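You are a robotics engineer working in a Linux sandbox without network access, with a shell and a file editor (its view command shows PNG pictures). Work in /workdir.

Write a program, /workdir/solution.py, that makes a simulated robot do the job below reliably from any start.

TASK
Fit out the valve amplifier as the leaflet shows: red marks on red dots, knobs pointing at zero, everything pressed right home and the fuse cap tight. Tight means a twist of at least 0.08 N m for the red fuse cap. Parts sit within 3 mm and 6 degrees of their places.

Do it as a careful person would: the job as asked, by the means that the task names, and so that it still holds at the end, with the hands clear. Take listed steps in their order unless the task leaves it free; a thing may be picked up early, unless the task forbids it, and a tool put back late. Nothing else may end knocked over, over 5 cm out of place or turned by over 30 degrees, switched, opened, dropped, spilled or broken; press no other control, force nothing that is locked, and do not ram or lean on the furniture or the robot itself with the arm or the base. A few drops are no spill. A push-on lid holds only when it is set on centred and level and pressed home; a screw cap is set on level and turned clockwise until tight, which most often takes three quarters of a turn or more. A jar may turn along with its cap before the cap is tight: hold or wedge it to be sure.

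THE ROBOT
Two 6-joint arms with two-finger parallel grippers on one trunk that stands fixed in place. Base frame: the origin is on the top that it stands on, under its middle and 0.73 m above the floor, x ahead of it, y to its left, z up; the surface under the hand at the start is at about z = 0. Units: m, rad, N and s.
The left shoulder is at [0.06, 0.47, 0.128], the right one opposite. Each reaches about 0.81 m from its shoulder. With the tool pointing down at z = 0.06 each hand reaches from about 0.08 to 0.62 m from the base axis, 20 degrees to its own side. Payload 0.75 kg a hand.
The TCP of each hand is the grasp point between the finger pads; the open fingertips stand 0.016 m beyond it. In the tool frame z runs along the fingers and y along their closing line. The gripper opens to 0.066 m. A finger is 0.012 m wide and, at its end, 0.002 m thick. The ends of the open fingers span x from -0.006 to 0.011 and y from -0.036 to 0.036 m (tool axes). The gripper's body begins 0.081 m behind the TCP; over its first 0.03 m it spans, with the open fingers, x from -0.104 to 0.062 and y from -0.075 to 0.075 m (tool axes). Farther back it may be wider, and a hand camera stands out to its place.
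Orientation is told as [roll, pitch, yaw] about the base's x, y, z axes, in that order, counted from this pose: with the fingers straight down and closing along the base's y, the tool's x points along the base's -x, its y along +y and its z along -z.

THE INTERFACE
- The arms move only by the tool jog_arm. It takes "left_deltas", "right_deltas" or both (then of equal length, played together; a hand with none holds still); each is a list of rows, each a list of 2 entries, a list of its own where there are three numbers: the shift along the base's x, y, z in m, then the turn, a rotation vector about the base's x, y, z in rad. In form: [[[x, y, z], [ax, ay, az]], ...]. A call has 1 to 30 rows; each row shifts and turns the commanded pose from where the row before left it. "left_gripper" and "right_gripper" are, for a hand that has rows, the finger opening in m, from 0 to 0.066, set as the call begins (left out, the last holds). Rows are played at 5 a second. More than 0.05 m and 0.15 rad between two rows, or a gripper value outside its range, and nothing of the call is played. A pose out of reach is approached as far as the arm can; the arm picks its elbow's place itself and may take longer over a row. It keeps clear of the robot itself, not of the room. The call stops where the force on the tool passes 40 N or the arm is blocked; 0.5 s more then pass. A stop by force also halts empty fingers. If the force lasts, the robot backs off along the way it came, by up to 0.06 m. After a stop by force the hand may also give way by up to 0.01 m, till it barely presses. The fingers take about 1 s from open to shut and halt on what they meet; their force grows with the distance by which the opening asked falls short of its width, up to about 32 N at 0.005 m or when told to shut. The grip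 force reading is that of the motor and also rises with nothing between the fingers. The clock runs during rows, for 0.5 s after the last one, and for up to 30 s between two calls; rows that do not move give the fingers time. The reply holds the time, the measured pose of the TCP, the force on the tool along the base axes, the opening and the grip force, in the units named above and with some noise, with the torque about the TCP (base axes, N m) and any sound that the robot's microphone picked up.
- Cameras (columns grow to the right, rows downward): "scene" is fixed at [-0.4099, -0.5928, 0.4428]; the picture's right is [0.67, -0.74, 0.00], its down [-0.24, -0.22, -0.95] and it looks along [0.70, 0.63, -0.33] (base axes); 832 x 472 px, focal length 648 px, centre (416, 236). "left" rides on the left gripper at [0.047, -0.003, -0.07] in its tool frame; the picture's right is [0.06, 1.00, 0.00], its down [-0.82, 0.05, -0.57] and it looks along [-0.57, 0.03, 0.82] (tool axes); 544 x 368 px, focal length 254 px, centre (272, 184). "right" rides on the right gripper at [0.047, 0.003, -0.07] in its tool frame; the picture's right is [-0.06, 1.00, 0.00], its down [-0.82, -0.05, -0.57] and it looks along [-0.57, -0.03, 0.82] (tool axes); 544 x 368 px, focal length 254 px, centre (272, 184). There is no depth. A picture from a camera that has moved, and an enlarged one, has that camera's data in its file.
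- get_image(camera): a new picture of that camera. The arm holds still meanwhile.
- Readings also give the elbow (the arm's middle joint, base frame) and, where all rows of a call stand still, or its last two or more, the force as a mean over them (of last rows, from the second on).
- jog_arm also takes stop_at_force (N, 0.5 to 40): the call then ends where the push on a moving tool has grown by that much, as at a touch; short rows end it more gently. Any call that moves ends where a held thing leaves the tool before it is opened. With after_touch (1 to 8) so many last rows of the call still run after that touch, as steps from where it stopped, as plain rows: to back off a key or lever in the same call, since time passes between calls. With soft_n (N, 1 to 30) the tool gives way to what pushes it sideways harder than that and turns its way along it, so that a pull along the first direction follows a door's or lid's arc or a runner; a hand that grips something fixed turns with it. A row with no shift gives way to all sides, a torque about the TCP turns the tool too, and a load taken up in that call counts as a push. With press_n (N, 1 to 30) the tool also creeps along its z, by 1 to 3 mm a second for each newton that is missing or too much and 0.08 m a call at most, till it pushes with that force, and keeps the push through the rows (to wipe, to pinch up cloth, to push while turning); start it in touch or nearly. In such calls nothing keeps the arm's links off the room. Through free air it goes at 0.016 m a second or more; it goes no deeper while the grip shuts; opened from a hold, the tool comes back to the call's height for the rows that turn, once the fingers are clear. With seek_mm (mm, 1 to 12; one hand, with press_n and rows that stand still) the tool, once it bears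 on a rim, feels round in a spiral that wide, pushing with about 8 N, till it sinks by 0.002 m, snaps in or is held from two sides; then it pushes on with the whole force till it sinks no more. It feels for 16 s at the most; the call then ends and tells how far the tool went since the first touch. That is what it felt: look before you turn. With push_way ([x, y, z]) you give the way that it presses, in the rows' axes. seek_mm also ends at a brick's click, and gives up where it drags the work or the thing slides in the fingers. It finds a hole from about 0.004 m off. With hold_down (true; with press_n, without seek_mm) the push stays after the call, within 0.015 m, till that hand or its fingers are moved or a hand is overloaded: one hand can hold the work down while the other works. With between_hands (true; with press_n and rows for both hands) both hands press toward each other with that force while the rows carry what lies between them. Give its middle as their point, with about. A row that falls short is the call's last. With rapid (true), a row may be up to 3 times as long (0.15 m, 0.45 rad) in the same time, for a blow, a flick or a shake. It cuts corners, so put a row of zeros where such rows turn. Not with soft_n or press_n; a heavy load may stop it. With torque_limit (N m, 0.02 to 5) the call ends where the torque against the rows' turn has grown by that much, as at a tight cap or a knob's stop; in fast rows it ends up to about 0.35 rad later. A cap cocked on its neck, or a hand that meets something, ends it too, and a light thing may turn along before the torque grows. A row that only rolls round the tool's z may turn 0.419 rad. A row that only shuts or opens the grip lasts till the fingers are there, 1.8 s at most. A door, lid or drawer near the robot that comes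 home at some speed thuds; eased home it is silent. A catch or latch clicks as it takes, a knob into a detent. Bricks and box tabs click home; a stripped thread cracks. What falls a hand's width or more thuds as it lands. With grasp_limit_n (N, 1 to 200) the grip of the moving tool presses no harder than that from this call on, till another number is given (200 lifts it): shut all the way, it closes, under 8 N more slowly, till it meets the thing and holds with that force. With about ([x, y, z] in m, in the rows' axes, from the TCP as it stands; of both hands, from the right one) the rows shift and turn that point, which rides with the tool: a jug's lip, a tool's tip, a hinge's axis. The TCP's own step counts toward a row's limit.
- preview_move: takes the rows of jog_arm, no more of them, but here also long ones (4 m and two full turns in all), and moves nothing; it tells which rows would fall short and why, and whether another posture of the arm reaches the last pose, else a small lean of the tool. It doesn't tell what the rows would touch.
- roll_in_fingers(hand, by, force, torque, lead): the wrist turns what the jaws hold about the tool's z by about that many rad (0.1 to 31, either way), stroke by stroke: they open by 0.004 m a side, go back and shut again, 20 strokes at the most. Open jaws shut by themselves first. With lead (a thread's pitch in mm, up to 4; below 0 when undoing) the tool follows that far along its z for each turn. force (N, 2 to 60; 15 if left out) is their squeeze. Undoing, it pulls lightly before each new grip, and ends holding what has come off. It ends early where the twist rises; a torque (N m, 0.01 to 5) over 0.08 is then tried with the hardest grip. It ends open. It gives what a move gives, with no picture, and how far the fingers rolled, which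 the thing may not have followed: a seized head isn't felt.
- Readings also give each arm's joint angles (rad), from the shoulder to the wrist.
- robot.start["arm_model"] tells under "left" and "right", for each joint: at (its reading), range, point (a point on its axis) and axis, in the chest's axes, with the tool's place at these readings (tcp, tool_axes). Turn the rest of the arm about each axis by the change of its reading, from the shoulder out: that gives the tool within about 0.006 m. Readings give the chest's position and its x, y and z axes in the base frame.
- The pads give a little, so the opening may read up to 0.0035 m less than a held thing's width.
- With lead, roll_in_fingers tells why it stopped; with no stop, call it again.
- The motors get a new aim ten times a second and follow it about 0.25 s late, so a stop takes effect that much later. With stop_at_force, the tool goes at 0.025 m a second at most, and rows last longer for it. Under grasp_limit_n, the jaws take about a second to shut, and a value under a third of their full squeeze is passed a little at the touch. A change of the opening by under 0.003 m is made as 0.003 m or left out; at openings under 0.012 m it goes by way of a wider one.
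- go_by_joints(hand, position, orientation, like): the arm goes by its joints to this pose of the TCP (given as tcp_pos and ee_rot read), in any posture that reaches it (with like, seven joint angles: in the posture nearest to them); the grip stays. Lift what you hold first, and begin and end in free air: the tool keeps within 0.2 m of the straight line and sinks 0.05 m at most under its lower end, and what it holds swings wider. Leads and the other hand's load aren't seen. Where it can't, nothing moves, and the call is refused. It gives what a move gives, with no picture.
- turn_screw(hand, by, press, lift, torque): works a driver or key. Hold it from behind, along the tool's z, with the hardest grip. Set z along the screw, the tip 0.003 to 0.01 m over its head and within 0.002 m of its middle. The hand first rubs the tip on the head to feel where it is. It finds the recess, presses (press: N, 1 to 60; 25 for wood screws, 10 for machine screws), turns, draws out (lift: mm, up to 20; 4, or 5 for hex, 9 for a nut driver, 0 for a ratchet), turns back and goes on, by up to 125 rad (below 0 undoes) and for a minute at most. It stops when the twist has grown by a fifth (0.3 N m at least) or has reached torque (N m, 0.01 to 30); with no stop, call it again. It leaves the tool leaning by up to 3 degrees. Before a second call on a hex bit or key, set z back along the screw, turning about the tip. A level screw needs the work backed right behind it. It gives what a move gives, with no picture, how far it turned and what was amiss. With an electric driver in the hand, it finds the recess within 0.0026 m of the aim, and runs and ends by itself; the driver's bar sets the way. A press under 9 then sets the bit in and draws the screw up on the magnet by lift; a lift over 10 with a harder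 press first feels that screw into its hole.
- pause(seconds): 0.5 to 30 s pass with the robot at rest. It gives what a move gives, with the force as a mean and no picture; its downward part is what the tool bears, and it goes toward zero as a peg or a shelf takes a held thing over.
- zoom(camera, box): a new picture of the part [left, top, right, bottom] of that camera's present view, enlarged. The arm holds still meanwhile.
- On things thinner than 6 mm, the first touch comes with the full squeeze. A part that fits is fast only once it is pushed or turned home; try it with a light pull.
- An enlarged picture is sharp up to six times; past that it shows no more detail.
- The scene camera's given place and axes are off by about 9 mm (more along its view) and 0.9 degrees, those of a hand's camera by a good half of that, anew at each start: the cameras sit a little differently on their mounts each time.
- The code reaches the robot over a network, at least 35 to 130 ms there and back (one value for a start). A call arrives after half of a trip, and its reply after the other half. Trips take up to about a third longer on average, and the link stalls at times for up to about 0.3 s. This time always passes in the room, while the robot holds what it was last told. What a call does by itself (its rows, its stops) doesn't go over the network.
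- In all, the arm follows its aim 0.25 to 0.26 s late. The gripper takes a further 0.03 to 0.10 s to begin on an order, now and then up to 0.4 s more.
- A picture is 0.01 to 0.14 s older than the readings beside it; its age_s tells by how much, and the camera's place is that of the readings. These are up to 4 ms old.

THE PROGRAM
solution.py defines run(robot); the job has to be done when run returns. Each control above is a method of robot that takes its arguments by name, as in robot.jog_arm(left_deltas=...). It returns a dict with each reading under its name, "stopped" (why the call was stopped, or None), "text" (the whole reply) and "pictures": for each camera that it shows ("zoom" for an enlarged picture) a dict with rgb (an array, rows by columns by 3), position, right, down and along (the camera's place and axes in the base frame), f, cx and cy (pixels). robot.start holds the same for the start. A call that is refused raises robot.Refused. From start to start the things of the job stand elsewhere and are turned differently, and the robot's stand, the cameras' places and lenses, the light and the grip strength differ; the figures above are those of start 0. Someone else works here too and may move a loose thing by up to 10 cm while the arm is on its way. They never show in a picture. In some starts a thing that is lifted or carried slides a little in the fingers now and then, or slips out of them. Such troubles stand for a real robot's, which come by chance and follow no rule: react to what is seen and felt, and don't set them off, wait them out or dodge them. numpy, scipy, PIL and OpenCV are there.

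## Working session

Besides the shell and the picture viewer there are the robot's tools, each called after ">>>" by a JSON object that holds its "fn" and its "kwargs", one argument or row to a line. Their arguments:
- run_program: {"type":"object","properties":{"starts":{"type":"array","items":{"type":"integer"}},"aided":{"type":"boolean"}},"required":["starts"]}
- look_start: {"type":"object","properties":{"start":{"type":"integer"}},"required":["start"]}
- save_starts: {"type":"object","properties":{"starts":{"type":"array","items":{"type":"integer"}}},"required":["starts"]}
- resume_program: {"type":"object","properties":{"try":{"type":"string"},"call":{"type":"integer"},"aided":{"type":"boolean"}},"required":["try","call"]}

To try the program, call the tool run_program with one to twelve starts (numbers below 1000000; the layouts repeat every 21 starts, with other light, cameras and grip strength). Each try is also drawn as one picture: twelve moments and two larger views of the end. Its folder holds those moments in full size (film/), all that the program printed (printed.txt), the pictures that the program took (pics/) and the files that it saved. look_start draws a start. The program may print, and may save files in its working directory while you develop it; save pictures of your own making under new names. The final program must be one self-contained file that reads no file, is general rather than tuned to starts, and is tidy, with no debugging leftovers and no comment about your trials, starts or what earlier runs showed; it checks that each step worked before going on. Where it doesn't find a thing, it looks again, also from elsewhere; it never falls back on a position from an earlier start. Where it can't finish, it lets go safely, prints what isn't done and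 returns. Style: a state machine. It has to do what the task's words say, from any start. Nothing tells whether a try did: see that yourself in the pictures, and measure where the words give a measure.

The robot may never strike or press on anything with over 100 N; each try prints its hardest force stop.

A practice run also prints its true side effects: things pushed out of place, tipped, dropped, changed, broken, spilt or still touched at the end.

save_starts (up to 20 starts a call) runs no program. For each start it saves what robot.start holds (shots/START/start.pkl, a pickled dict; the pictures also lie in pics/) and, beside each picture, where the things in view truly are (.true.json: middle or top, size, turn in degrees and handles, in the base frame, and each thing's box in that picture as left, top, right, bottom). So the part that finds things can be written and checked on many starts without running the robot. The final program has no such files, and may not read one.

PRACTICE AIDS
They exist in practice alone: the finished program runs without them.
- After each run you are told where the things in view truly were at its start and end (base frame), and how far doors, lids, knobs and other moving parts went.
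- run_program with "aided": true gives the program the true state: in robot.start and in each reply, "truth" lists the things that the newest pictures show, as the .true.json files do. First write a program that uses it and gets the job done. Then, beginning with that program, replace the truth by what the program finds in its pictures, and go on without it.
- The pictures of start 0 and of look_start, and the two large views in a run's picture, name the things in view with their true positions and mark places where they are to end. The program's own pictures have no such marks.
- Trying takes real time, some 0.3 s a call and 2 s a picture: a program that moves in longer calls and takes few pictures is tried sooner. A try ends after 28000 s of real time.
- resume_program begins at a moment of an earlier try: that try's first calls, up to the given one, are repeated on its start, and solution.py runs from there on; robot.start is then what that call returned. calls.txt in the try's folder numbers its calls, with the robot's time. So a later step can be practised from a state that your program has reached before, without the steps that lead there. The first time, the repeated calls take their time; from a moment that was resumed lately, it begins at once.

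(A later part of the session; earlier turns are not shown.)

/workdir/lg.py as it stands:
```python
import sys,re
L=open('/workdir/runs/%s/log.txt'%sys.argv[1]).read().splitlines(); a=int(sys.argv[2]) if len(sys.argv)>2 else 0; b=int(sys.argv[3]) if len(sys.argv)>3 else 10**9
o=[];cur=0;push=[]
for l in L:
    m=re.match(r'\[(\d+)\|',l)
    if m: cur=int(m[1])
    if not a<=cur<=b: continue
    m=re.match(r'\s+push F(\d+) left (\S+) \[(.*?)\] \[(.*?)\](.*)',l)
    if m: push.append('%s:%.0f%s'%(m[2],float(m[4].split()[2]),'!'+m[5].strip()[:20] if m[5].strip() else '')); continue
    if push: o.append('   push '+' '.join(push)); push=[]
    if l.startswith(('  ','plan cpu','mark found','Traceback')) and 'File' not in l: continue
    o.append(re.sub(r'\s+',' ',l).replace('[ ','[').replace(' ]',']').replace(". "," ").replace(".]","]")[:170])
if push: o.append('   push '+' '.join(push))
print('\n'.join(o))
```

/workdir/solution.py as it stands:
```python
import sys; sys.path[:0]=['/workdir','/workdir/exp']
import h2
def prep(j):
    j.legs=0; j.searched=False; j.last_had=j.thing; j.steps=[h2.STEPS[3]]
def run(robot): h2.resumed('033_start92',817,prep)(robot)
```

```bash
cd /workdir; python3 st.py 036 | cut -c1-200 | head -20; python3 lg.py 036_start92 817 1000 | grep -v "push\|seek" | cut -c1-160 | head -70
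```

```text
# 036_start92
   [820|1248] SETBACK LOCATE Missing the capacitor has to be looked for | locate:2959 locate:2270
   [922|1445] !! stopped in row 3 (right hand): it sank and bears again, or is held from two sides; the commanded pose is now the measured one 
   [939|1469] PRINT All parts are fitted.
   [942|1469] END cpu 53 rss 373
   done: capac/L3
[817|1245] == CHOOSE capacitor cpu 1
[817|1245] == LOCATE capacitor cpu 1
[820|1248] locate [1] capacitor 0.16 d [-35.1 -9.3 -3.9 78.1 52.2 52.6] 
[820|1248] SETBACK LOCATE Missing the capacitor has to be looked for | locate:2959 locate:2270
[820|1248] == RECOVER capacitor cpu 1
[820|1248] == FIND_CHASSIS capacitor cpu 1
[825|1257] chassis left 29 [378.2 16.1 -0.4 -0.1 0.1 -86.8] ([0.38, 0.016, 0.048], -87.0)
[825|1257] == CHOOSE capacitor cpu 2
[825|1257] == SEARCH capacitor cpu 2
[828|1259] search [2] capacitor 0.83 d [0 0 0.1 -0 -0 -0] 
[828|1259] == CHOOSE capacitor cpu 7
[828|1259] == LOCATE capacitor cpu 7
[831|1267] locate [3] valve block 0.67 d [-1.1 10.8 1.8 -0.8 0.7 1.3] 
[834|1269] locate [4] capacitor 0.80 d [-0.7 0.7 -0.1 0.4 0 -1.4] 
[834|1269] mark [5] capacitor 0.72 d [-0.1 0 0.1 -0.1 0 -102.1] mark 0.18 12
[834|1269] == TAKE capacitor cpu 10
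[834|1269] grip left cost 6.88 h24 w34 tilt 83 eye [-80 -19 -11]
[837|1286] last look [6] capacitor 0.55 d [0.9 0.7 1.7 0.7 1.6 -1.1] 
[841|1293] closed 32.3 gap 58 F 28.0 miss [0.7 -0.2 1.3 0.2 0 -0.5]
[843|1296] held [7] capacitor 0.59 d [-0.1 -0.6 -1.1 -0.6 -1.3 5.5] (slid 0.59 kept 0.59)
[843|1296] == CARRY capacitor cpu 21
[843|1296] place costs=[inf inf inf]
[843|1296] == SET_DOWN capacitor cpu 21
[846|1316] held [8] capacitor 0.62 d [-0.2 0.1 -0.2 -0.1 -0.1 0.4] (slid 0.61 kept 0.62)
[851|1327] above rest [-9.9 -0.9 -0.2 -0.1 0.1 0.2]
[859|1337] == CHOOSE capacitor cpu 39
[859|1337] == LOCATE capacitor cpu 39
[862|1340] locate [9] valve block 0.75 d [-2 0.6 -0.7 0.1 -0.5 0.2] 
[865|1342] locate [10] capacitor 0.64 d [-0.9 -2.1 0.5 0.7 0.4 90] 
[865|1342] mark [11] capacitor 0.57 d [-0.2 -0.1 -0.1 -0.1 0.6 -4.9] mark 0.35 26
[868|1348] mark [12] capacitor 0.59 d [1.5 0.5 0.1 -0.4 -0.5 11.9] mark 0.64 29
[868|1348] == TAKE capacitor cpu 40
[868|1348] grip left cost 7.17 h24 w34 tilt 75 eye [-83 25 -0]
[871|1365] last look [13] capacitor 0.68 d [-0.8 -0.4 -0.9 0.6 0.6 0] 
[875|1372] closed 32.4 gap 58 F 27.3 miss [0.1 -0.6 0.4 -0.3 -0 -0]
[877|1375] held [14] capacitor 0.59 d [0.2 -0.5 0.6 -0.1 -0.2 -5.2] (slid 0.59 kept 0.59)
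[877|1375] == CARRY capacitor cpu 51
[877|1375] place costs=[10.4 inf 4.5]
[877|1375] == HAND_OVER capacitor cpu 51
[880|1379] held [15] capacitor 0.56 d [0.2 0.3 0 0.1 -0 -0.6] (slid 0.57 kept 0.56)
[883|1383] offered [16] capacitor 0.69 d [1.3 -1.1 -0.6 -1 -1.6 -0] 
[888|1392] closed 32.6 gap 50 F 27.5 miss [-1.7 0.2 0.4 -0 -0.2 -0.3]
[891|1396] held [17] capacitor 0.70 d [0.8 0.1 -1 -0.1 0.1 -2.6] (slid 0.70 kept 0.70)
[891|1396] == CARRY capacitor cpu 51
[891|1396] place costs=[inf 0.6 inf]
[891|1396] == BRING capacitor cpu 52
[896|1402] held [18] capacitor 0.66 d [-0 0 -0.1 0.1 0.1 1.6] (slid 0.66 kept 0.66)
[904|1413] measure [19, 20] capacitor 0.61 d [0.2 -0.1 0.3 0.2 0.5 -1.6] marks [21, 18] ERR [-0.7 2.2 31.9 0.4 0.5 -1.8] TRUE [-1 2 48] yaw 3 tilt 1
[905|1415] == ALIGN capacitor cpu 52
[912|1425] measure [21, 22] capacitor 0.58 d [0 -0 0.1 0.2 0.2 -0.3] marks [14, 17] ERR [0.1 0.8 6.5 0.5 0.4 -0.5] TRUE [0 1 23] yaw 4 tilt 1
[912|1425] == PRESS capacitor cpu 53
[922|1445] !! stopped in row 3 (right hand): it sank and bears again, or is held from two sides; the commanded pose is now the measured one 
[922|1445] SEEK moved [-1 -0.9 -8.3] [1.6 -0.6 -0.2]
[928|1451] !! snap
[930|1453] == RELEASE capacitor cpu 53
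[932|1458] == CHECK capacitor cpu 53
[934|1458] inspect [23, 24] capacitor 0.54 d [0 -0.1 0 -0.3 -1.2 -3.1] marks [14, 15] ERR [-0.1 -0.2 0.4 -0.2 -1.3 -3.1] TRUE [-1 0 -0] yaw 0 tilt 1
[934|1458] DONE capacitor legs 3 snapped True presses 0 tries 0 TRUE [-1 0 -0] yaw 0 tilt 1
[934|1458] == CHOOSE cpu 53
[934|1458] == FINISH cpu 53
[939|1469] PRINT All parts are fitted.
[942|1469] END cpu 53 rss 373
```

```bash
cd /workdir; cat src/84_inserting.py src/86_screwing.py
```

```text
# ------------------------------------------------------------------------------------------------
# Fitting a part to the chassis. One hand holds it, and both cameras see it with the chassis.
# ------------------------------------------------------------------------------------------------

HOVER = 4 * MM
# How far an arm's readings may be off, and a view that is placed by the chassis's marks.
ARM_ERROR, VIEW_ERROR = 2 * MM, 0.4 * MM
RIM_FORCE, LIGHT_PULL = 12.0, 10.0
# A part is past the rim when no more than this share of its way is left.
PAST_RIM = 0.75
# Where to aim each time that a part has stopped on the rim: a valve is turned, the rest step aside.
TWISTS = turn("z", DEG * np.array([0, 0, 4, -4, 8, -8]))
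SIDESTEPS = shift(1.4 * MM * np.array([[0, 0, 0], [0, 0, 0], [1, 0, 0], [-1, 0, 0], [0, 1, 0], [0, -1, 0]]))


class Insertion:
    """The chassis has one pose that suits the holding arm, with what is left of its errors, and one as it is watched."""

    def __init__(self, cell, arm, home):
        self.cell, self.arm, self.home = cell, arm, home
        self.watcher, self.thing, self.kind = cell.other(arm), arm.held, arm.held.kind
        self.chassis = self.watched = cell.chassis
        self.nudges = TWISTS if self.kind in PLUG_INS else SIDESTEPS
        self.near_spots = SPOT_PLACES[np.argsort(length(SPOT_PLACES - place(home)))[:30]]
        self.snaps = cell.link.snaps
        self.tries = self.looks = self.seatings = self.presses = 0
        self.easy_twists = []

    @property
    def snapped(self):
        return self.cell.link.snaps > self.snaps

    @property
    def down(self):
        return -self.chassis[:3, 2]

    @property
    def floor(self):
        """The height below which the part is hidden in the chassis."""
        return place(self.chassis @ self.home)[2] + (self.kind.depth if self.kind is FUSE else -MM)

    @property
    def feet(self):
        """The part's lowest points in the tool's frame."""
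        return moved(inverse(self.arm.grip.pose), self.kind.tips)

    @property
    def reckoned(self):
        """The held part's pose in the frame of its home, by the arm's readings."""
        return inverse(self.chassis @ self.home) @ self.arm.carried().pose

    @property
    def height(self):
        return self.reckoned[2, 3]

    @property
    def at_its_place(self):
        """Whether the part is still held, and so low over its place that it may have caught there."""
        return (self.arm.held is self.thing and self.height < self.kind.depth + HOVER
                and length(place(self.reckoned)[:2]) < 0.015)

    def tool_at(self, height):
        return self.chassis @ shift(UP * height) @ self.home @ self.nudges[self.tries] @ self.arm.grip.pose

    def miss(self, pose):
        """How far aside the tips are, for a pose in the frame of the home."""
        return length((moved(pose, self.kind.tips) - self.kind.tips)[:, :2]).max()

    # Looking

    def watch(self):
        """Brings the other camera to where it sees the part's place, clear of the holding hand's way.

        It looks from another side than the holding hand's camera does.
        """
        cell, arm = self.cell, self.arm
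        tools = np.array([self.tool_at(self.kind.depth), self.tool_at(0), self.tool_at(0) @ shift(-UP * STAND_OFF)])
        stops = [arm_solids(arm, joints) for joints in (*arm.solve(tools, -0.2), arm.joints) if np.isfinite(joints[0])]
        home = self.chassis @ self.home
        points = moved(home, self.kind.balls[:, :3] * [1, 1, 0] + UP * (self.kind.depth + HOVER))
        points = np.unique(points.round(3), axis=0)
        joints, far, tilt, azimuth = vantages(self.watcher, place(home, UP * 0.02), [0.2, 0.25, 0.31, 0.38, 0.45],
                                              DEG * np.array([35, 45, 55, 65]), circle(24), circle(8))
        part = cell.sees(self.watcher, joints, points, self.thing, stops[0]).mean(1)
        marks = cell.sees(self.watcher, joints, moved(self.chassis, self.near_spots + UP * 2 * MM), more=stops[0]).mean(1)
        front = np.cos(azimuth - heading(home) - np.pi / 2) * (self.kind in PLUG_INS)
        sight = unit(place(home) - place(tools[0], CAMERA_ON_TOOL))
        alike = np.maximum(pointing(azimuth, tilt, 0)[:, :3, 2] @ sight - 0.65, 0)
        costs = 3 * far + 1.5 * np.abs(tilt - 55 * DEG) + 5 * alike - 3 * part - marks - 0.3 * front
        costs += 12 * np.maximum(0.4 - marks, 0)
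        cell.go_to_best(self.watcher, joints, costs + 0.05 * travel(self.watcher.joints, joints), sum(stops, []))

    def picture(self, arm):
        """A view of the part and its place, and the same with all parts left out."""
        points = np.vstack([moved(self.chassis, [*self.near_spots, place(self.home)]), moved(self.thing.pose, self.kind.balls[:, :3])])
        view = arm.look(points, 0.008)
        if arm is self.watcher:
            fingers = finger_corners(self.arm.tool, self.arm.opening)
            ranges = [length(corners[:4].mean(0) - place(view.pose)) for corners in fingers]
            view.blot([corners for corners, far in zip(fingers, ranges) if far < min(ranges) + 0.7 * self.arm.opening])
        return view, view.without([body for thing in {self.thing, *self.cell.fitted} for body in thing.bodies])

    def chassis_in(self, view, expected):
        """The chassis as a view shows it, or None."""
        chassis, seen = track_chassis(view, expected, CALIBRATED, (5 * MM, 3 * MM, 2 * MM, MM))
        trace("marks", count=len(seen))
        marked = len(seen) >= 7
        if self.kind in (FUSE, CAP):
            holder = (chassis if marked else expected) @ shift([*FUSE_HOLDER, PLATE])
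            fit = find_holder(view, holder, 3 * MM if marked else 8 * MM)
            trace("holder", view=view, fit=fit, thing=Thing(Kind("holder", HOLDER_SHAPE, [], [], ()), holder))
            if fit.score >= (FAIR_FIT if marked else PLAIN_FIT):
                return fit.pose @ shift([*-FUSE_HOLDER, -PLATE])
        return chassis if marked else None

    def look(self):
        """Finds the chassis anew.

        Returns the holding hand's view; the other's, if that shows the chassis, placed to suit the
        holding arm; and by how much that may be misplaced.
        """
        (own, own_bare), (side, side_bare) = self.picture(self.arm), self.picture(self.watcher)
        chassis, watched = self.chassis_in(own_bare, self.chassis), self.chassis_in(side_bare, self.watched)
        if chassis is None and watched is None:
            raise Setback("the chassis is not where it was")
        self.cell.set_chassis(watched if chassis is None else chassis)
        play = np.zeros((3, 3))
        if chassis is None:
            chassis = watched @ inverse(self.watched) @ self.chassis
            across = np.eye(3) - along(place(self.thing.pose) - place(side.pose))
            change, sight = glimpse_chassis(own_bare, chassis)
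            trace("glimpse", shift=sight is not None and (change / MM).round(1))
            chassis = shift(change) @ chassis
            play = ARM_ERROR * across if sight is None else ARM_ERROR * along(sight) + VIEW_ERROR * across
        self.chassis = chassis
        if watched is None:
            return own, [], play
        self.watched = watched
        return own, [side.taken_from(chassis @ inverse(watched) @ side.pose)], play

    def measure(self, widely=False):
        """Finds the held part and the chassis anew; returns the part's pose in the frame of its home."""
        if self.arm.has_lost_hold():
            raise Setback(f"the {self.kind.name} slipped out of the fingers")
        self.arm.carried()
        own, sides, play = self.look()
        # The holding arm creeps between the pictures.
        sides = [view.taken_from(own.tool @ inverse(self.arm.tool) @ view.pose) for view in sides]
        self.thing.pose = own.tool @ inverse(self.arm.grip.pose)
        fit = fit_held([own, *sides], self.thing, self.arm.grip, WIDE_REACHES[not widely:], floor=self.floor, play=play,
                       starts=likely_errors(self.kind)[:None if widely else 1])
        trace("measure", views=[own, *(view.taken_from(shift(fit.drift) @ view.pose) for view in sides)], thing=self.thing, fit=fit, error=inverse(shift(fit.drift) @ self.chassis @ self.home) @ fit.pose, arm=self.arm, chassis=shift(fit.drift) @ self.chassis)
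        if fit.score < 0.8 * GOOD_FIT:
            raise Setback(f"the {self.kind.name} does not show where the fingers should hold it")
        self.arm.grip.pose, self.chassis = inverse(fit.pose) @ own.tool, shift(fit.drift) @ self.chassis
        return self.reckoned

    def inspect(self):
        """The pose of the released part in the frame of its home, or None if it does not show there."""
        own, sides, play = self.look()
        home, views = self.chassis @ self.home, sides if play.any() else [own, *sides]
        aside = 1.5 * MM if len(views) > 1 else 0.4 * MM
        doubt = [aside, aside, 5 * MM, 0.02, 0.02, 0.1 if self.kind.shape.marks else 0.005]
        fit = best_fit(fit_outlines(views, self.kind.shape.pieces, home, home, doubt, (3 * MM, 1.5 * MM, MM), self.floor,
                                    shift(UP * height) @ home) for height in np.arange(0, self.kind.depth, 4 * MM))
        trace("inspect", views=views, thing=self.thing, fit=fit, error=inverse(home) @ fit.pose, chassis=self.chassis)
        return inverse(home) @ fit.pose if fit.score >= 0.8 * GOOD_FIT else None

    # Moving

    def arrive(self):
        """Brings the part high over its place, then down to where it is seen well."""
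        cell, arm = self.cell, self.arm
        cell.park(self.watcher)
        low = self.kind.depth + self.kind.headroom
        hovers = np.array([self.tool_at(height) for height in np.linspace(low, max(low, 0.11), 9)])
        joints = arm.solve(hovers, 0.02)
        steady = np.cumprod(np.abs(np.diff(joints, axis=0)).max(1) < 0.25).sum()
        cell.go(arm, arm.reach(hovers[steady]))
        check_hold(arm)
        self.watch()
        self.look()
        arm.line(self.tool_at(low), 0.2)
        self.measure(widely=True)
        arm.line(self.tool_at(low - 5 * MM), 0.15)

    def align(self):
        """Brings the part's tips just over its place."""
        height = self.kind.depth + HOVER
        for attempt in range(4):
            self.arm.line(self.tool_at(height), 0.12)
            self.arm.settle(self.tool_at(height), self.down, self.feet)
            error = inverse(self.nudges[self.tries]) @ self.measure(widely=attempt == 0)
            if self.miss(error) < MM and lean(error) < 1.5 * DEG and abs(heading(error)) < 1.5 * DEG:
                return
        if self.miss(error) > 2.2 * MM or lean(error) > 4 * DEG:
            raise Setback(f"the {self.kind.name} does not come to rest over its place")

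    def push(self):
        """Pushes the part down, gently as long as it may be on the rim; returns whether it is past the rim."""
        def past_rim(left):
            return left + self.kind.stop < PAST_RIM * self.kind.depth

        return past_rim(self.arm.push(self.down, self.height - self.kind.stop, self.feet.mean(0),
                                      lambda left: min(self.kind.push, np.inf if past_rim(left) else RIM_FORCE)))

    def press(self):
        """Pushes the part in, feeling for the way if it stops on the rim; returns whether it went in."""
        if not self.push() and not self.snapped and self.kind is not FUSE:
            sunk = self.arm.seek(self.down, 3)
            if sunk > (1 - PAST_RIM) * self.kind.depth and not self.snapped:
                self.push()
        deep = self.kind.depth + 2 * MM if self.kind is CAP else PAST_RIM * self.kind.depth
        if self.snapped or self.height > deep:
            return self.snapped
        if self.kind in (FUSE, CAP):
            # The fingers hide what the holder does not, so the look can only tell that the chassis has stayed.
            self.look()
        else:
            self.measure(widely=True)
        return self.height < deep and self.miss(self.reckoned) < 3.5 * MM and lean(self.reckoned) < 10 * DEG

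    def draw_out(self):
        """Draws the part up with a light pull; returns False if it holds fast."""
        way_out = max(self.kind.depth - self.height, 0) + HOVER
        if self.arm.push(-self.down, way_out, self.feet.mean(0), lambda _: LIGHT_PULL) > HOVER / 2:
            return False
        self.arm.back_off(-self.down, 2 * HOVER)
        return True

    def try_anew(self):
        self.tries = (self.tries + 1) % len(self.nudges)
        if self.tries == 0:
            raise Setback(f"the {self.kind.name} does not go into its place")
        check_hold(self.arm)
        self.measure(widely=True)

    def press_home(self, height):
        """Presses with the fingertips on the top of the released part, which stands that high."""
        cell, home, presses = self.cell, self.chassis @ self.home, presses_for(self.kind)
        costs = np.array([hold_costs(cell, arm, self.thing, home[None], presses, 0.02, 35 * DEG)[0] + (arm is self.watcher)
                          + 0.3 * travel(arm.joints, np.nan_to_num(arm.solve(home @ [press.pose for press in presses])))
                          for arm in cell.arms])
        if not np.isfinite(costs.min()):
            raise Setback(f"no hand can press on the {self.kind.name}")
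        which, index = np.unravel_index(cell.varied(costs).argmin(), costs.shape)
        arm, press = cell.arms[which], presses[index]
        cell.park(cell.other(arm))
        cell.go(arm, arm.reach(shift(UP * (height + 0.02)) @ home @ press.pose), press.gap)
        above = shift(UP * (height + HOVER)) @ home @ press.pose
        arm.line(above, 0.12)
        arm.settle(above, self.down, FINGERTIP)
        arm.push(self.down, height + HOVER + 5 * MM, FINGERTIP.mean(0), lambda _: MOST_FORCE)
        arm.back_off(UP)
        arm.set_gap(WIDE_OPEN)
        self.presses += 1
# ------------------------------------------------------------------------------------------------
# Screwing the fuse cap tight: strokes of the wrist round it
# ------------------------------------------------------------------------------------------------

TIGHT_TWIST = 0.08
MOST_TURN = 8 * np.pi
CAP_GAP, CAP_ON_RIM, OVER_CAP = 0.032, 4.3 * MM, 0.04
TWIST_ROW, TWIST_ROWS, SINK_PER_ROW = 0.12, 3, 0.1 * MM


def longest_stroke(cell, arm, cap):
    """The joints for a long clockwise stroke round the cap, with the fingers leaning as little as can be."""
    hold, best = CAP.holds[0], []
    for tilt in DEG * np.array([0, 6, -6, 12, -12, 18, -18, 25, -25]):
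        tools = (cap.pose @ shift(UP * (hold.height + 2) * MM) @ pointing(np.arange(4 * np.pi, 0, -TWIST_ROW), tilt, 0)
                 @ shift(-UP * hold.back * MM))
        joints, over = arm.solve(tools, 0.025), arm.solve(shift(UP * OVER_CAP) @ tools)
        free = (arm_clearance(arm, np.nan_to_num(joints), cell.furniture(cap), CAP_GAP) > MM) & np.isfinite(joints + over)[:, 0]
        joined = free[1:] & free[:-1] & (np.abs(np.diff(joints, axis=0)).max(1) < 2 * TWIST_ROW)
        best = max([best, *np.split(joints, np.flatnonzero(~joined) + 1)], key=len)
        if len(best) * TWIST_ROW > 1.8:
            break
    return best


def come_to_cap(cell, cap, height):
    """Puts the fingers round the cap, which stands that high over its home; returns the arm and its stroke."""
    arm = max(cell.arms, key=lambda arm: len(longest_stroke(cell, arm, cap)))
    cell.park(cell.other(arm))
    for looked in (False, True):
        path = longest_stroke(cell, arm, cap)
        if len(path) <= 2 * TWIST_ROWS:
            raise Setback("no hand can get at the fuse cap")
        if not looked:
            cell.go(arm, arm.reach(shift(UP * OVER_CAP) @ tool_pose(arm.side, path[0])), CAP_GAP + 0.012)
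            cap.pose = shift(-UP * height) @ last_look(arm, Thing(CAP, shift(UP * height) @ cap.pose))
    arm.line(tool_pose(arm.side, path[0]), 0.15)
    return arm, path


def grip_cap(arm, tool):
    arm.settle(tool, -UP)
    arm.set_gap(0.0)
    if abs(arm.opening - CAP.holds[0].width * MM) > 4 * MM:
        raise Setback("the fuse cap is not between the fingers")


def seat_cap(cell, cap, height):
    """Takes the cap that has stopped on the holder's rim, and feels with it for the way down."""
    arm, path = come_to_cap(cell, cap, height)
    grip_cap(arm, shift(UP * (height - 3 * MM)) @ tool_pose(arm.side, path[0]))
    arm.seek(-UP, 5)
    arm.set_gap(CAP_GAP)
    arm.back_off(UP)


def read_twist(arm):
    """The twist against a clockwise turn, the wrist's friction included; the mean of some readings."""
    twists = [-arm.reading("moment") @ arm.tool[:3, 2]]
    for _ in range(2):
        arm.link.call("pause", seconds=0.5)
        twists.append(-arm.reading("moment") @ arm.tool[:3, 2])
    return np.mean(twists)


def stroke(arm, path, easy):
    """Turns the gripped cap along the joint path; returns the rows played, and whether it came tight.

    easy collects the twists of the free turning. The stroke also ends where the hand is pushed aside.
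    """
    leads, planned = arm.leads_for(path), place(tool_pose(arm.side, path))
    planned += place(arm.tool) - planned[0]
    aims = shift(-np.outer(np.arange(len(path)), UP * SINK_PER_ROW)) @ arm.aim_for(path, leads)
    for played in range(TWIST_ROWS, len(path), TWIST_ROWS):
        reply = arm.jog(arm.rows_through(aims[played - TWIST_ROWS:played + 1]))
        twist, miss = read_twist(arm), place(arm.tool) - planned[played]
        tight = len(easy) > 1 and twist > np.median(easy) + TIGHT_TWIST
        trace("twist", roll=played * TWIST_ROW, twist=twist, aside=length(miss[:2]) / MM, sunk=-miss[2] / MM, resists=tight)
        if tight or reply["stopped"] or length(miss[:2]) > 4 * MM:
            break
        easy.append(twist)
    arm.lead = leads[played]
    arm.jog([[(UP * max(played * SINK_PER_ROW + miss[2], 0)).tolist(), STILL_ROW[1]]])
    return played, tight


def screw_tight(cell, cap, height, easy):
    """Screws on the cap that stands on its holder, till it is tight at once under a new grip as well."""
    arm, path = come_to_cap(cell, cap, height)
    was_tight, total = False, 0
    while total * TWIST_ROW < MOST_TURN:
        grip_cap(arm, tool_pose(arm.side, path[0]))
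        played, tight = stroke(arm, path, easy)
        arm.set_gap(CAP_GAP)
        if was_tight and tight and played <= 2 * TWIST_ROWS:
            return arm.back_off(UP)
        arm.follow(path[played::-1])
        was_tight, total = tight, total + played
    raise Setback("the fuse cap does not come tight")
```

```bash
cd /workdir; cp -r src bak/src_0730; cp dev_full.py solution.py; cat dev_full.py
```

```text
import sys; sys.path[:0]=['/workdir','/workdir/exp']
import h2
def run(robot): h2.full(robot)
```

>>> {"fn": "run_program", "kwargs": {
  "starts": [93,94,96,97,98,99,100,101,102,103,104,105],
  "aided": true
}}

```text
start 93: the program ran to its end; ended at 678 s after 412 calls; force stops 0; side effects: none; picture: runs/037_start93/film.png
truly, at the start (base frame, m): amplifier chassis middle [0.37, 0.034, 0.048], turned -87.0 degrees; ceramic fuse middle [0.236, -0.165, 0.021], turned -62.0 degrees; small valve middle [0.269, 0.352, 0.015], turned -79.0 degrees; small valve middle [0.272, 0.237, 0.05], turned -120.0 degrees; large valve middle [0.338, 0.237, 0.059], turned -105.0 degrees; blue can capacitor middle [0.426, 0.285, 0.017], turned 170.0 degrees; red fuse cap middle [0.237, -0.225, 0.011], turned 70.0 degrees; large cream knob middle [0.142, 0.205, 0.01], turned -71.0 degrees; small cream knob middle [0.215, -0.041, 0.01], turned 37.0 degrees; valve guard middle [0.386, -0.279, 0.032], turned 91.0 degrees; beech valve block middle [0.305, 0.27, 0.011], turned -90.0 degrees; beech fuse block middle [0.236, -0.165, 0.008], turned -62.0 degrees; leaflet middle [0.578, 0.041, 0.133], turned -87.0 degrees; green dotted key middle [0.365, -0.398, 0.009], turned -89.0 degrees
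truly, at the end (base frame, m): amplifier chassis middle [0.37, 0.034, 0.048], turned -87.0 degrees; ceramic fuse middle [0.236, -0.165, 0.021], turned -62.0 degrees; small valve middle [0.271, 0.351, 0.015], turned -90.0 degrees; small valve middle [0.39, 0.139, 0.08], turned -88.0 degrees; large valve middle [0.338, 0.237, 0.059], turned -105.0 degrees; blue can capacitor middle [0.426, 0.285, 0.017], turned 170.0 degrees; red fuse cap middle [0.237, -0.225, 0.011], turned 70.0 degrees; large cream knob middle [0.142, 0.205, 0.01], turned -71.0 degrees; small cream knob middle [0.215, -0.041, 0.01], turned 37.0 degrees; valve guard middle [0.386, -0.279, 0.032], turned 91.0 degrees; black key middle [0.22, -0.445, 0.015], turned -89.0 degrees; black key middle [0.22, -0.5, 0.015], turned -92.0 degrees; purple dotted key middle [0.365, -0.452, 0.009], turned -90.0 degrees; green dotted key middle [0.365, -0.398, 0.009], turned -89.0 degrees; black key middle [0.22, -0.555, 0.015], turned -86.0 degrees; orange dotted key middle [0.365, -0.506, 0.009], turned -91.0 degrees

start 94: the program ran to its end; ended at 1382 s after 897 calls; force stops 0; side effects: none; picture: runs/037_start94/film.png
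truly, at the start (base frame, m): amplifier chassis middle [0.393, 0.065, 0.048], turned -83.0 degrees; ceramic fuse middle [0.259, -0.009, 0.021], turned -83.0 degrees; small valve middle [0.379, 0.338, 0.05], turned -71.0 degrees; small valve middle [0.378, 0.272, 0.05], turned -121.0 degrees; large valve middle [0.444, 0.27, 0.059], turned -106.0 degrees; blue can capacitor middle [0.537, 0.355, 0.017], turned 67.0 degrees; red fuse cap middle [0.312, -0.231, 0.011], turned 36.0 degrees; large cream knob middle [0.085, 0.102, 0.01], turned -82.0 degrees; small cream knob middle [0.194, 0.144, 0.01], turned -42.0 degrees; valve guard middle [0.554, -0.223, 0.032], turned -2.0 degrees; beech fuse block middle [0.259, -0.009, 0.008], turned -83.0 degrees; beech valve block middle [0.412, 0.304, 0.011], turned -91.0 degrees; leaflet middle [0.611, 0.089, 0.133], turned -87.0 degrees; green dotted key middle [0.415, -0.348, 0.009], turned -89.0 degrees; black key middle [0.27, -0.395, 0.015], turned -89.0 degrees
truly, at the end (base frame, m): amplifier chassis middle [0.393, 0.065, 0.048], turned -83.0 degrees; small valve middle [0.407, 0.171, 0.08], turned -85.0 degrees; small valve middle [0.413, 0.124, 0.08], turned -83.0 degrees; large valve middle [0.418, 0.072, 0.089], turned -84.0 degrees; blue can capacitor middle [0.437, 0.014, 0.074], turned -83.0 degrees; red fuse cap middle [0.364, -0.051, 0.064], turned -150.0 degrees; large cream knob middle [0.338, 0.139, 0.06], turned -84.0 degrees; small cream knob middle [0.346, 0.07, 0.06], turned -84.0 degrees; valve guard middle [0.413, 0.121, 0.11], turned -83.0 degrees; black key middle [0.27, -0.45, 0.015], turned -92.0 degrees; black key middle [0.27, -0.395, 0.015], turned -89.0 degrees; black key middle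 [0.27, -0.505, 0.015], turned -86.0 degrees; orange dotted key middle [0.415, -0.456, 0.009], turned -91.0 degrees; purple dotted key middle [0.415, -0.402, 0.009], turned -90.0 degrees; blue dotted key middle [0.415, -0.51, 0.009], turned -89.0 degrees; green dotted key middle [0.415, -0.348, 0.009], turned -89.0 degrees

start 96: the program ran to its end; ended at 1543 s after 1024 calls; force stops 0; side effects: none; picture: runs/037_start96/film.png
truly, at the start (base frame, m): amplifier chassis middle [0.364, 0.012, 0.048], turned -85.0 degrees; small valve middle [0.309, 0.285, 0.05], turned -71.0 degrees; small valve middle [0.308, 0.22, 0.05], turned -121.0 degrees; large valve middle [0.481, 0.257, 0.018], turned -4.0 degrees; blue can capacitor middle [0.137, 0.049, 0.017], turned 131.0 degrees; red fuse cap middle [0.246, -0.241, 0.011], turned -126.0 degrees; large cream knob middle [0.21, 0.196, 0.01], turned -156.0 degrees; small cream knob middle [0.18, -0.044, 0.01], turned -99.0 degrees; valve guard middle [0.497, -0.279, 0.032], turned 142.0 degrees; beech valve block middle [0.342, 0.252, 0.011], turned -91.0 degrees; beech fuse block middle [0.203, -0.179, 0.008], turned -58.0 degrees; leaflet middle [0.624, 0.046, 0.133], turned -90.0 degrees; green dotted key middle [0.415, -0.398, 0.009], turned -89.0 degrees
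truly, at the end (base frame, m): amplifier chassis middle [0.364, 0.012, 0.048], turned -85.0 degrees; small valve middle [0.381, 0.118, 0.08], turned -86.0 degrees; small valve middle [0.385, 0.07, 0.08], turned -86.0 degrees; large valve middle [0.389, 0.019, 0.089], turned -86.0 degrees; blue can capacitor middle [0.406, -0.04, 0.074], turned -85.0 degrees; red fuse cap middle [0.331, -0.103, 0.064], turned -47.0 degrees; large cream knob middle [0.311, 0.088, 0.06], turned -85.0 degrees; small cream knob middle [0.317, 0.019, 0.06], turned -85.0 degrees; valve guard middle [0.385, 0.067, 0.11], turned 95.0 degrees; black key middle [0.27, -0.445, 0.015], turned -89.0 degrees; black key middle [0.27, -0.5, 0.015], turned -92.0 degrees; black key middle [0.27, -0.555, 0.015], turned -86.0 degrees; purple dotted key middle [0.415, -0.452, 0.009], turned -90.0 degrees; green dotted key middle [0.415, -0.398, 0.009], turned -89.0 degrees; orange dotted key middle [0.415, -0.506, 0.009], turned -91.0 degrees; blue dotted key middle [0.415, -0.56, 0.009], turned -89.0 degrees

start 97: the program ran to its end; ended at 1645 s after 1060 calls; force stops 0; side effects: none; picture: runs/037_start97/film.png
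truly, at the start (base frame, m): amplifier chassis middle [0.32, 0.02, 0.048], turned -90.0 degrees; small valve middle [0.18, 0.363, 0.015], turned -24.0 degrees; small valve middle [0.182, 0.171, 0.015], turned -151.0 degrees; large valve middle [0.377, 0.288, 0.059], turned -69.0 degrees; blue can capacitor middle [0.445, 0.116, 0.017], turned -22.0 degrees; large cream knob middle [0.113, -0.01, 0.01], turned 112.0 degrees; small cream knob middle [0.194, -0.024, 0.01], turned -107.0 degrees; valve guard middle [0.396, -0.254, 0.032], turned 114.0 degrees; beech valve block middle [0.331, 0.296, 0.011], turned -54.0 degrees; beech fuse block middle [0.168, -0.1, 0.008], turned -128.0 degrees; leaflet middle [0.584, 0.02, 0.133], turned -90.0 degrees; green dotted key middle [0.365, -0.398, 0.009], turned -89.0 degrees; purple dotted key middle [0.365, -0.452, 0.009], turned -90.0 degrees
truly, at the end (base frame, m): amplifier chassis middle [0.32, 0.02, 0.048], turned -90.0 degrees; small valve middle [0.346, 0.124, 0.08], turned -91.0 degrees; small valve middle [0.346, 0.076, 0.08], turned -90.0 degrees; large valve middle [0.346, 0.024, 0.089], turned -90.0 degrees; blue can capacitor middle [0.358, -0.036, 0.074], turned -90.0 degrees; large cream knob middle [0.274, 0.1, 0.06], turned -92.0 degrees; small cream knob middle [0.274, 0.03, 0.06], turned -90.0 degrees; valve guard middle [0.346, 0.073, 0.11], turned 90.0 degrees; black key middle [0.22, -0.445, 0.015], turned -89.0 degrees; black key middle [0.22, -0.5, 0.015], turned -92.0 degrees; purple dotted key middle [0.365, -0.452, 0.009], turned -90.0 degrees; green dotted key middle [0.365, -0.398, 0.009], turned -89.0 degrees; black key middle [0.22, -0.555, 0.015], turned -86.0 degrees; orange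 dotted key middle [0.365, -0.506, 0.009], turned -91.0 degrees; beech valve block middle [0.331, 0.296, 0.011], turned -54.0 degrees; blue dotted key middle [0.365, -0.56, 0.009], turned -89.0 degrees

start 98: the program ran to its end; ended at 1479 s after 934 calls; force stops 0; side effects: none; picture: runs/037_start98/film.png
truly, at the start (base frame, m): amplifier chassis middle [0.25, -0.015, 0.048], turned 0.0 degrees; small valve middle [0.111, 0.288, 0.015], turned -175.0 degrees; small valve middle [0.29, 0.246, 0.05], turned -110.0 degrees; large valve middle [0.406, 0.228, 0.018], turned 101.0 degrees; blue can capacitor middle [0.293, 0.134, 0.017], turned 136.0 degrees; red fuse cap middle [0.174, -0.249, 0.011], turned -36.0 degrees; large cream knob middle [0.068, 0.12, 0.01], turned 98.0 degrees; small cream knob middle [0.162, 0.105, 0.01], turned -70.0 degrees; valve guard middle [0.398, -0.275, 0.032], turned 127.0 degrees; beech valve block middle [0.317, 0.285, 0.011], turned -80.0 degrees; leaflet middle [0.563, 0.061, 0.133], turned -90.0 degrees; beech fuse block middle [0.25, -0.229, 0.008], turned -62.0 degrees; green dotted key middle [0.365, -0.398, 0.009], turned -89.0 degrees; purple dotted key middle [0.365, -0.452, 0.009], turned -90.0 degrees
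truly, at the end (base frame, m): amplifier chassis middle [0.25, -0.015, 0.048], turned 0.0 degrees; small valve middle [0.194, 0.011, 0.08], turned 1.0 degrees; small valve middle [0.146, 0.011, 0.08], turned 0.0 degrees; large valve middle [0.246, 0.012, 0.089], turned -1.0 degrees; blue can capacitor middle [0.306, 0.024, 0.074], turned 0.0 degrees; red fuse cap middle [0.363, -0.056, 0.064], turned -125.0 degrees; large cream knob middle [0.171, -0.061, 0.06], turned 1.0 degrees; small cream knob middle [0.241, -0.061, 0.06], turned -1.0 degrees; valve guard middle [0.197, 0.011, 0.11], turned -180.0 degrees; black key middle [0.22, -0.445, 0.015], turned -89.0 degrees; black key middle [0.22, -0.5, 0.015], turned -92.0 degrees; purple dotted key middle [0.365, -0.452, 0.009], turned -90.0 degrees; black key middle [0.22, -0.555, 0.015], turned -86.0 degrees; green dotted key middle [0.365, -0.398, 0.009], turned -89.0 degrees; orange dotted key middle [0.365, -0.506, 0.009], turned -91.0 degrees; blue dotted key middle [0.365, -0.56, 0.009], turned -89.0 degrees

start 99: the program ran to its end; ended at 2215 s after 1364 calls; force stops 0; side effects: none; picture: runs/037_start99/film.png
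truly, at the start (base frame, m): amplifier chassis middle [0.368, -0.073, 0.048], turned 0.0 degrees; ceramic fuse middle [0.375, -0.223, 0.021], turned -92.0 degrees; small valve middle [0.171, 0.263, 0.015], turned -83.0 degrees; small valve middle [0.244, 0.254, 0.015], turned -166.0 degrees; large valve middle [0.474, 0.257, 0.018], turned -3.0 degrees; blue can capacitor middle [0.439, 0.378, 0.017], turned -91.0 degrees; red fuse cap middle [0.174, -0.169, 0.011], turned 66.0 degrees; large cream knob middle [0.29, 0.155, 0.01], turned -84.0 degrees; small cream knob middle [0.143, 0.081, 0.01], turned 147.0 degrees; valve guard middle [0.232, -0.325, 0.032], turned -18.0 degrees; beech valve block middle [0.355, 0.27, 0.011], turned -90.0 degrees; beech fuse block middle [0.375, -0.223, 0.008], turned -92.0 degrees; leaflet middle [0.634, 0.02, 0.133], turned -90.0 degrees; green dotted key middle [0.415, -0.398, 0.009], turned -89.0 degrees
truly, at the end (base frame, m): amplifier chassis middle [0.368, -0.073, 0.048], turned 0.0 degrees; small valve middle [0.312, -0.047, 0.08], turned 0.0 degrees; small valve middle [0.264, -0.048, 0.08], turned 0.0 degrees; large valve middle [0.364, -0.047, 0.089], turned 0.0 degrees; blue can capacitor middle [0.424, -0.035, 0.074], turned 0.0 degrees; red fuse cap middle [0.48, -0.115, 0.064], turned -67.0 degrees; large cream knob middle [0.288, -0.12, 0.06], turned 0.0 degrees; small cream knob middle [0.358, -0.119, 0.06], turned 3.0 degrees; valve guard middle [0.315, -0.047, 0.11], turned -180.0 degrees; black key middle [0.27, -0.445, 0.015], turned -89.0 degrees; black key middle [0.27, -0.5, 0.015], turned -92.0 degrees; black key middle [0.27, -0.555, 0.015], turned -86.0 degrees; purple dotted key middle [0.415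, -0.452, 0.009], turned -90.0 degrees; green dotted key middle [0.415, -0.398, 0.009], turned -89.0 degrees; orange dotted key middle [0.415, -0.506, 0.009], turned -91.0 degrees; blue dotted key middle [0.415, -0.56, 0.009], turned -89.0 degrees

start 100: the program ran to its end; ended at 1474 s after 964 calls; force stops 0; side effects: none; picture: runs/037_start100/film.png
truly, at the start (base frame, m): amplifier chassis middle [0.341, 0.022, 0.048], turned -91.0 degrees; small valve middle [0.149, 0.25, 0.015], turned 5.0 degrees; small valve middle [0.214, 0.202, 0.015], turned -176.0 degrees; large valve middle [0.338, 0.237, 0.059], turned -105.0 degrees; blue can capacitor middle [0.376, 0.391, 0.017], turned -59.0 degrees; red fuse cap middle [0.31, -0.311, 0.011], turned -2.0 degrees; large cream knob middle [0.086, 0.103, 0.01], turned -68.0 degrees; small cream knob middle [0.185, 0.01, 0.01], turned -120.0 degrees; valve guard middle [0.459, -0.259, 0.032], turned 60.0 degrees; beech valve block middle [0.305, 0.27, 0.011], turned -90.0 degrees; leaflet middle [0.575, 0.089, 0.133], turned -92.0 degrees; beech fuse block middle [0.203, -0.221, 0.008], turned -106.0 degrees; green dotted key middle [0.365, -0.398, 0.009], turned -89.0 degrees; purple dotted key middle [0.365, -0.452, 0.009], turned -90.0 degrees; black key middle [0.22, -0.445, 0.015], turned -89.0 degrees
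truly, at the end (base frame, m): amplifier chassis middle [0.341, 0.022, 0.048], turned -91.0 degrees; small valve middle [0.368, 0.077, 0.08], turned -91.0 degrees; small valve middle [0.369, 0.125, 0.08], turned -92.0 degrees; large valve middle [0.368, 0.025, 0.089], turned -91.0 degrees; blue can capacitor middle [0.379, -0.035, 0.074], turned -91.0 degrees; red fuse cap middle [0.298, -0.09, 0.064], turned -33.0 degrees; large cream knob middle [0.296, 0.102, 0.06], turned -90.0 degrees; small cream knob middle [0.295, 0.032, 0.06], turned -90.0 degrees; valve guard middle [0.368, 0.074, 0.11], turned -91.0 degrees; black key middle [0.22, -0.445, 0.015], turned -89.0 degrees; black key middle [0.22, -0.5, 0.015], turned -92.0 degrees; purple dotted key middle [0.365, -0.452, 0.009], turned -90.0 degrees; green dotted key middle [0.365, -0.398, 0.009], turned -89.0 degrees; black key middle [0.22, -0.555, 0.015], turned -86.0 degrees; orange dotted key middle [0.365, -0.506, 0.009], turned -91.0 degrees; blue dotted key middle [0.365, -0.56, 0.009], turned -89.0 degrees

start 101: the program ran to its end; ended at 1611 s after 1045 calls; force stops 0; side effects: none; picture: runs/037_start101/film.png
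truly, at the start (base frame, m): amplifier chassis middle [0.362, 0.009, 0.048], turned -90.0 degrees; ceramic fuse middle [0.226, -0.199, 0.021], turned -75.0 degrees; small valve middle [0.385, 0.405, 0.015], turned 122.0 degrees; small valve middle [0.272, 0.237, 0.05], turned -120.0 degrees; large valve middle [0.406, 0.265, 0.018], turned 176.0 degrees; blue can capacitor middle [0.109, 0.317, 0.017], turned 160.0 degrees; red fuse cap middle [0.244, -0.265, 0.011], turned 40.0 degrees; large cream knob middle [0.154, 0.086, 0.01], turned 47.0 degrees; small cream knob middle [0.113, 0.158, 0.01], turned -108.0 degrees; valve guard middle [0.373, -0.283, 0.032], turned -85.0 degrees; beech valve block middle [0.305, 0.27, 0.011], turned -90.0 degrees; beech fuse block middle [0.226, -0.199, 0.008], turned -75.0 degrees; leaflet middle [0.567, 0.034, 0.133], turned -91.0 degrees; green dotted key middle [0.365, -0.398, 0.009], turned -89.0 degrees
truly, at the end (base frame, m): amplifier chassis middle [0.362, 0.009, 0.048], turned -90.0 degrees; small valve middle [0.389, 0.064, 0.08], turned -91.0 degrees; small valve middle [0.389, 0.112, 0.08], turned -91.0 degrees; large valve middle [0.388, 0.012, 0.089], turned -91.0 degrees; blue can capacitor middle [0.4, -0.048, 0.074], turned -90.0 degrees; red fuse cap middle [0.32, -0.103, 0.064], turned 159.0 degrees; large cream knob middle [0.317, 0.089, 0.06], turned -90.0 degrees; small cream knob middle [0.316, 0.019, 0.06], turned -89.0 degrees; valve guard middle [0.389, 0.061, 0.11], turned -90.0 degrees; black key middle [0.22, -0.445, 0.015], turned -89.0 degrees; black key middle [0.22, -0.5, 0.015], turned -92.0 degrees; purple dotted key middle [0.365, -0.452, 0.009], turned -90.0 degrees; green dotted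 key middle [0.365, -0.398, 0.009], turned -89.0 degrees; orange dotted key middle [0.365, -0.506, 0.009], turned -91.0 degrees; blue dotted key middle [0.365, -0.56, 0.009], turned -89.0 degrees; beech valve block middle [0.304, 0.27, 0.011], turned -89.0 degrees

start 102: the program ran to its end; ended at 1401 s after 896 calls; force stops 0; side effects: none; picture: runs/037_start102/film.png
truly, at the start (base frame, m): amplifier chassis middle [0.275, 0.038, 0.048], turned 89.0 degrees; small valve middle [0.135, 0.244, 0.015], turned 123.0 degrees; small valve middle [0.272, 0.237, 0.05], turned -120.0 degrees; large valve middle [0.407, 0.245, 0.018], turned -24.0 degrees; blue can capacitor middle [0.406, 0.078, 0.017], turned 14.0 degrees; red fuse cap middle [0.174, -0.286, 0.011], turned 147.0 degrees; large cream knob middle [0.072, 0.074, 0.01], turned 79.0 degrees; small cream knob middle [0.158, 0.129, 0.01], turned -95.0 degrees; valve guard middle [0.368, -0.278, 0.032], turned 71.0 degrees; beech valve block middle [0.305, 0.27, 0.011], turned -90.0 degrees; beech fuse block middle [0.143, -0.122, 0.008], turned -55.0 degrees; leaflet middle [0.574, 0.072, 0.133], turned -92.0 degrees; green dotted key middle [0.365, -0.398, 0.009], turned -89.0 degrees
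truly, at the end (base frame, m): amplifier chassis middle [0.275, 0.038, 0.048], turned 89.0 degrees; small valve middle [0.248, -0.018, 0.08], turned 90.0 degrees; small valve middle [0.247, -0.066, 0.08], turned 89.0 degrees; large valve middle [0.249, 0.034, 0.089], turned 89.0 degrees; blue can capacitor middle [0.238, 0.095, 0.074], turned 89.0 degrees; red fuse cap middle [0.319, 0.149, 0.064], turned -95.0 degrees; large cream knob middle [0.319, -0.043, 0.06], turned 89.0 degrees; small cream knob middle [0.321, 0.027, 0.06], turned 90.0 degrees; valve guard middle [0.248, -0.015, 0.11], turned 89.0 degrees; black key middle [0.22, -0.445, 0.015], turned -89.0 degrees; black key middle [0.22, -0.5, 0.015], turned -92.0 degrees; purple dotted key middle [0.365, -0.452, 0.009], turned -90.0 degrees; green dotted key middle [0.365, -0.398, 0.009], turned -89.0 degrees; black key middle [0.22, -0.555, 0.015], turned -86.0 degrees; orange dotted key middle [0.365, -0.506, 0.009], turned -91.0 degrees; blue dotted key middle [0.365, -0.56, 0.009], turned -89.0 degrees

start 103: the program ran to its end; ended at 1484 s after 967 calls; force stops 0; side effects: none; picture: runs/037_start103/film.png
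truly, at the start (base frame, m): amplifier chassis middle [0.299, 0.033, 0.048], turned -93.0 degrees; small valve middle [0.166, 0.326, 0.015], turned -96.0 degrees; small valve middle [0.272, 0.237, 0.05], turned -120.0 degrees; large valve middle [0.442, 0.244, 0.018], turned 84.0 degrees; blue can capacitor middle [0.44, 0.045, 0.017], turned -51.0 degrees; red fuse cap middle [0.159, -0.233, 0.011], turned 171.0 degrees; large cream knob middle [0.1, 0.058, 0.01], turned -7.0 degrees; small cream knob middle [0.166, -0.016, 0.01], turned -123.0 degrees; valve guard middle [0.386, -0.245, 0.032], turned -98.0 degrees; beech valve block middle [0.305, 0.27, 0.011], turned -90.0 degrees; leaflet middle [0.584, 0.02, 0.133], turned -90.0 degrees; beech fuse block middle [0.236, -0.184, 0.008], turned -81.0 degrees; green dotted key middle [0.365, -0.398, 0.009], turned -89.0 degrees
truly, at the end (base frame, m): amplifier chassis middle [0.299, 0.033, 0.048], turned -93.0 degrees; small valve middle [0.328, 0.087, 0.08], turned -93.0 degrees; small valve middle [0.33, 0.135, 0.08], turned -94.0 degrees; large valve middle [0.325, 0.035, 0.089], turned -94.0 degrees; blue can capacitor middle [0.335, -0.025, 0.074], turned -93.0 degrees; red fuse cap middle [0.252, -0.077, 0.064], turned -178.0 degrees; large cream knob middle [0.257, 0.115, 0.06], turned -91.0 degrees; small cream knob middle [0.254, 0.045, 0.06], turned -92.0 degrees; valve guard middle [0.328, 0.084, 0.11], turned -93.0 degrees; black key middle [0.22, -0.445, 0.015], turned -89.0 degrees; black key middle [0.22, -0.5, 0.015], turned -92.0 degrees; purple dotted key middle [0.365, -0.452, 0.009], turned -90.0 degrees; black key middle [0.22, -0.555, 0.015], turned -86.0 degrees; green dotted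 key middle [0.365, -0.398, 0.009], turned -89.0 degrees; orange dotted key middle [0.365, -0.506, 0.009], turned -91.0 degrees; blue dotted key middle [0.365, -0.56, 0.009], turned -89.0 degrees

start 104: the program ran to its end; ended at 1432 s after 978 calls; force stops 1, the hardest at 40 N; side effects: none; picture: runs/037_start104/film.png
truly, at the start (base frame, m): amplifier chassis middle [0.297, 0.029, 0.048], turned 177.0 degrees; ceramic fuse middle [0.225, -0.12, 0.021], turned -94.0 degrees; small valve middle [0.37, 0.362, 0.05], turned -110.0 degrees; small valve middle [0.215, 0.296, 0.015], turned 131.0 degrees; large valve middle [0.325, 0.158, 0.018], turned -109.0 degrees; blue can capacitor middle [0.132, 0.307, 0.017], turned 120.0 degrees; red fuse cap middle [0.196, -0.212, 0.011], turned 144.0 degrees; large cream knob middle [0.166, 0.201, 0.01], turned -139.0 degrees; valve guard middle [0.324, -0.228, 0.032], turned -96.0 degrees; beech fuse block middle [0.225, -0.12, 0.008], turned -94.0 degrees; beech valve block middle [0.374, 0.315, 0.011], turned -130.0 degrees; leaflet middle [0.578, -0.027, 0.133], turned -91.0 degrees; green dotted key middle [0.365, -0.398, 0.009], turned -89.0 degrees; purple dotted key middle [0.365, -0.452, 0.009], turned -90.0 degrees
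truly, at the end (base frame, m): amplifier chassis middle [0.297, 0.028, 0.048], turned 177.0 degrees; small valve middle [0.4, -0.003, 0.08], turned 176.0 degrees; small valve middle [0.352, -0.001, 0.08], turned 177.0 degrees; large valve middle [0.3, 0.002, 0.089], turned 177.0 degrees; blue can capacitor middle [0.239, -0.006, 0.074], turned 177.0 degrees; red fuse cap middle [0.188, 0.076, 0.064], turned 34.0 degrees; large cream knob middle [0.38, 0.07, 0.06], turned 177.0 degrees; small cream knob middle [0.31, 0.074, 0.06], turned 178.0 degrees; valve guard middle [0.349, 0.0, 0.11], turned 177.0 degrees; black key middle [0.22, -0.445, 0.015], turned -89.0 degrees; black key middle [0.22, -0.5, 0.015], turned -92.0 degrees; purple dotted key middle [0.365, -0.452, 0.009], turned -90.0 degrees; green dotted key middle [0.365, -0.398, 0.009], turned -89.0 degrees; black key middle [0.22, -0.555, 0.015], turned -86.0 degrees; orange dotted key middle [0.365, -0.506, 0.009], turned -91.0 degrees; blue dotted key middle [0.365, -0.56, 0.009], turned -89.0 degrees

start 105: the program ran to its end; ended at 1448 s after 948 calls; force stops 0; side effects: none; picture: runs/037_start105/film.png
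truly, at the start (base frame, m): amplifier chassis middle [0.266, -0.027, 0.048], turned 5.0 degrees; ceramic fuse middle [0.212, -0.198, 0.021], turned -58.0 degrees; small valve middle [0.262, 0.395, 0.015], turned -65.0 degrees; small valve middle [0.2, 0.279, 0.015], turned -8.0 degrees; large valve middle [0.355, 0.233, 0.059], turned -102.0 degrees; blue can capacitor middle [0.47, 0.301, 0.017], turned -174.0 degrees; red fuse cap middle [0.202, -0.296, 0.011], turned 122.0 degrees; large cream knob middle [0.06, 0.183, 0.01], turned -142.0 degrees; small cream knob middle [0.109, 0.122, 0.01], turned 1.0 degrees; valve guard middle [0.38, -0.243, 0.032], turned 57.0 degrees; beech valve block middle [0.321, 0.265, 0.011], turned -87.0 degrees; leaflet middle [0.584, 0.02, 0.133], turned -90.0 degrees; beech fuse block middle [0.212, -0.198, 0.008], turned -58.0 degrees; green dotted key middle [0.365, -0.398, 0.009], turned -89.0 degrees
truly, at the end (base frame, m): amplifier chassis middle [0.266, -0.027, 0.048], turned 5.0 degrees; small valve middle [0.208, -0.006, 0.08], turned 4.0 degrees; small valve middle [0.16, -0.009, 0.08], turned 4.0 degrees; large valve middle [0.26, -0.001, 0.089], turned 3.0 degrees; blue can capacitor middle [0.319, 0.015, 0.074], turned 5.0 degrees; red fuse cap middle [0.381, -0.06, 0.064], turned -142.0 degrees; large cream knob middle [0.19, -0.079, 0.06], turned 5.0 degrees; small cream knob middle [0.259, -0.074, 0.06], turned 5.0 degrees; valve guard middle [0.211, -0.005, 0.11], turned -175.0 degrees; black key middle [0.22, -0.445, 0.015], turned -89.0 degrees; black key middle [0.22, -0.5, 0.015], turned -92.0 degrees; purple dotted key middle [0.365, -0.452, 0.009], turned -90.0 degrees; green dotted key middle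 [0.365, -0.398, 0.009], turned -89.0 degrees; black key middle [0.22, -0.555, 0.015], turned -86.0 degrees; orange dotted key middle [0.365, -0.506, 0.009], turned -91.0 degrees; blue dotted key middle [0.365, -0.56, 0.009], turned -89.0 degrees
```

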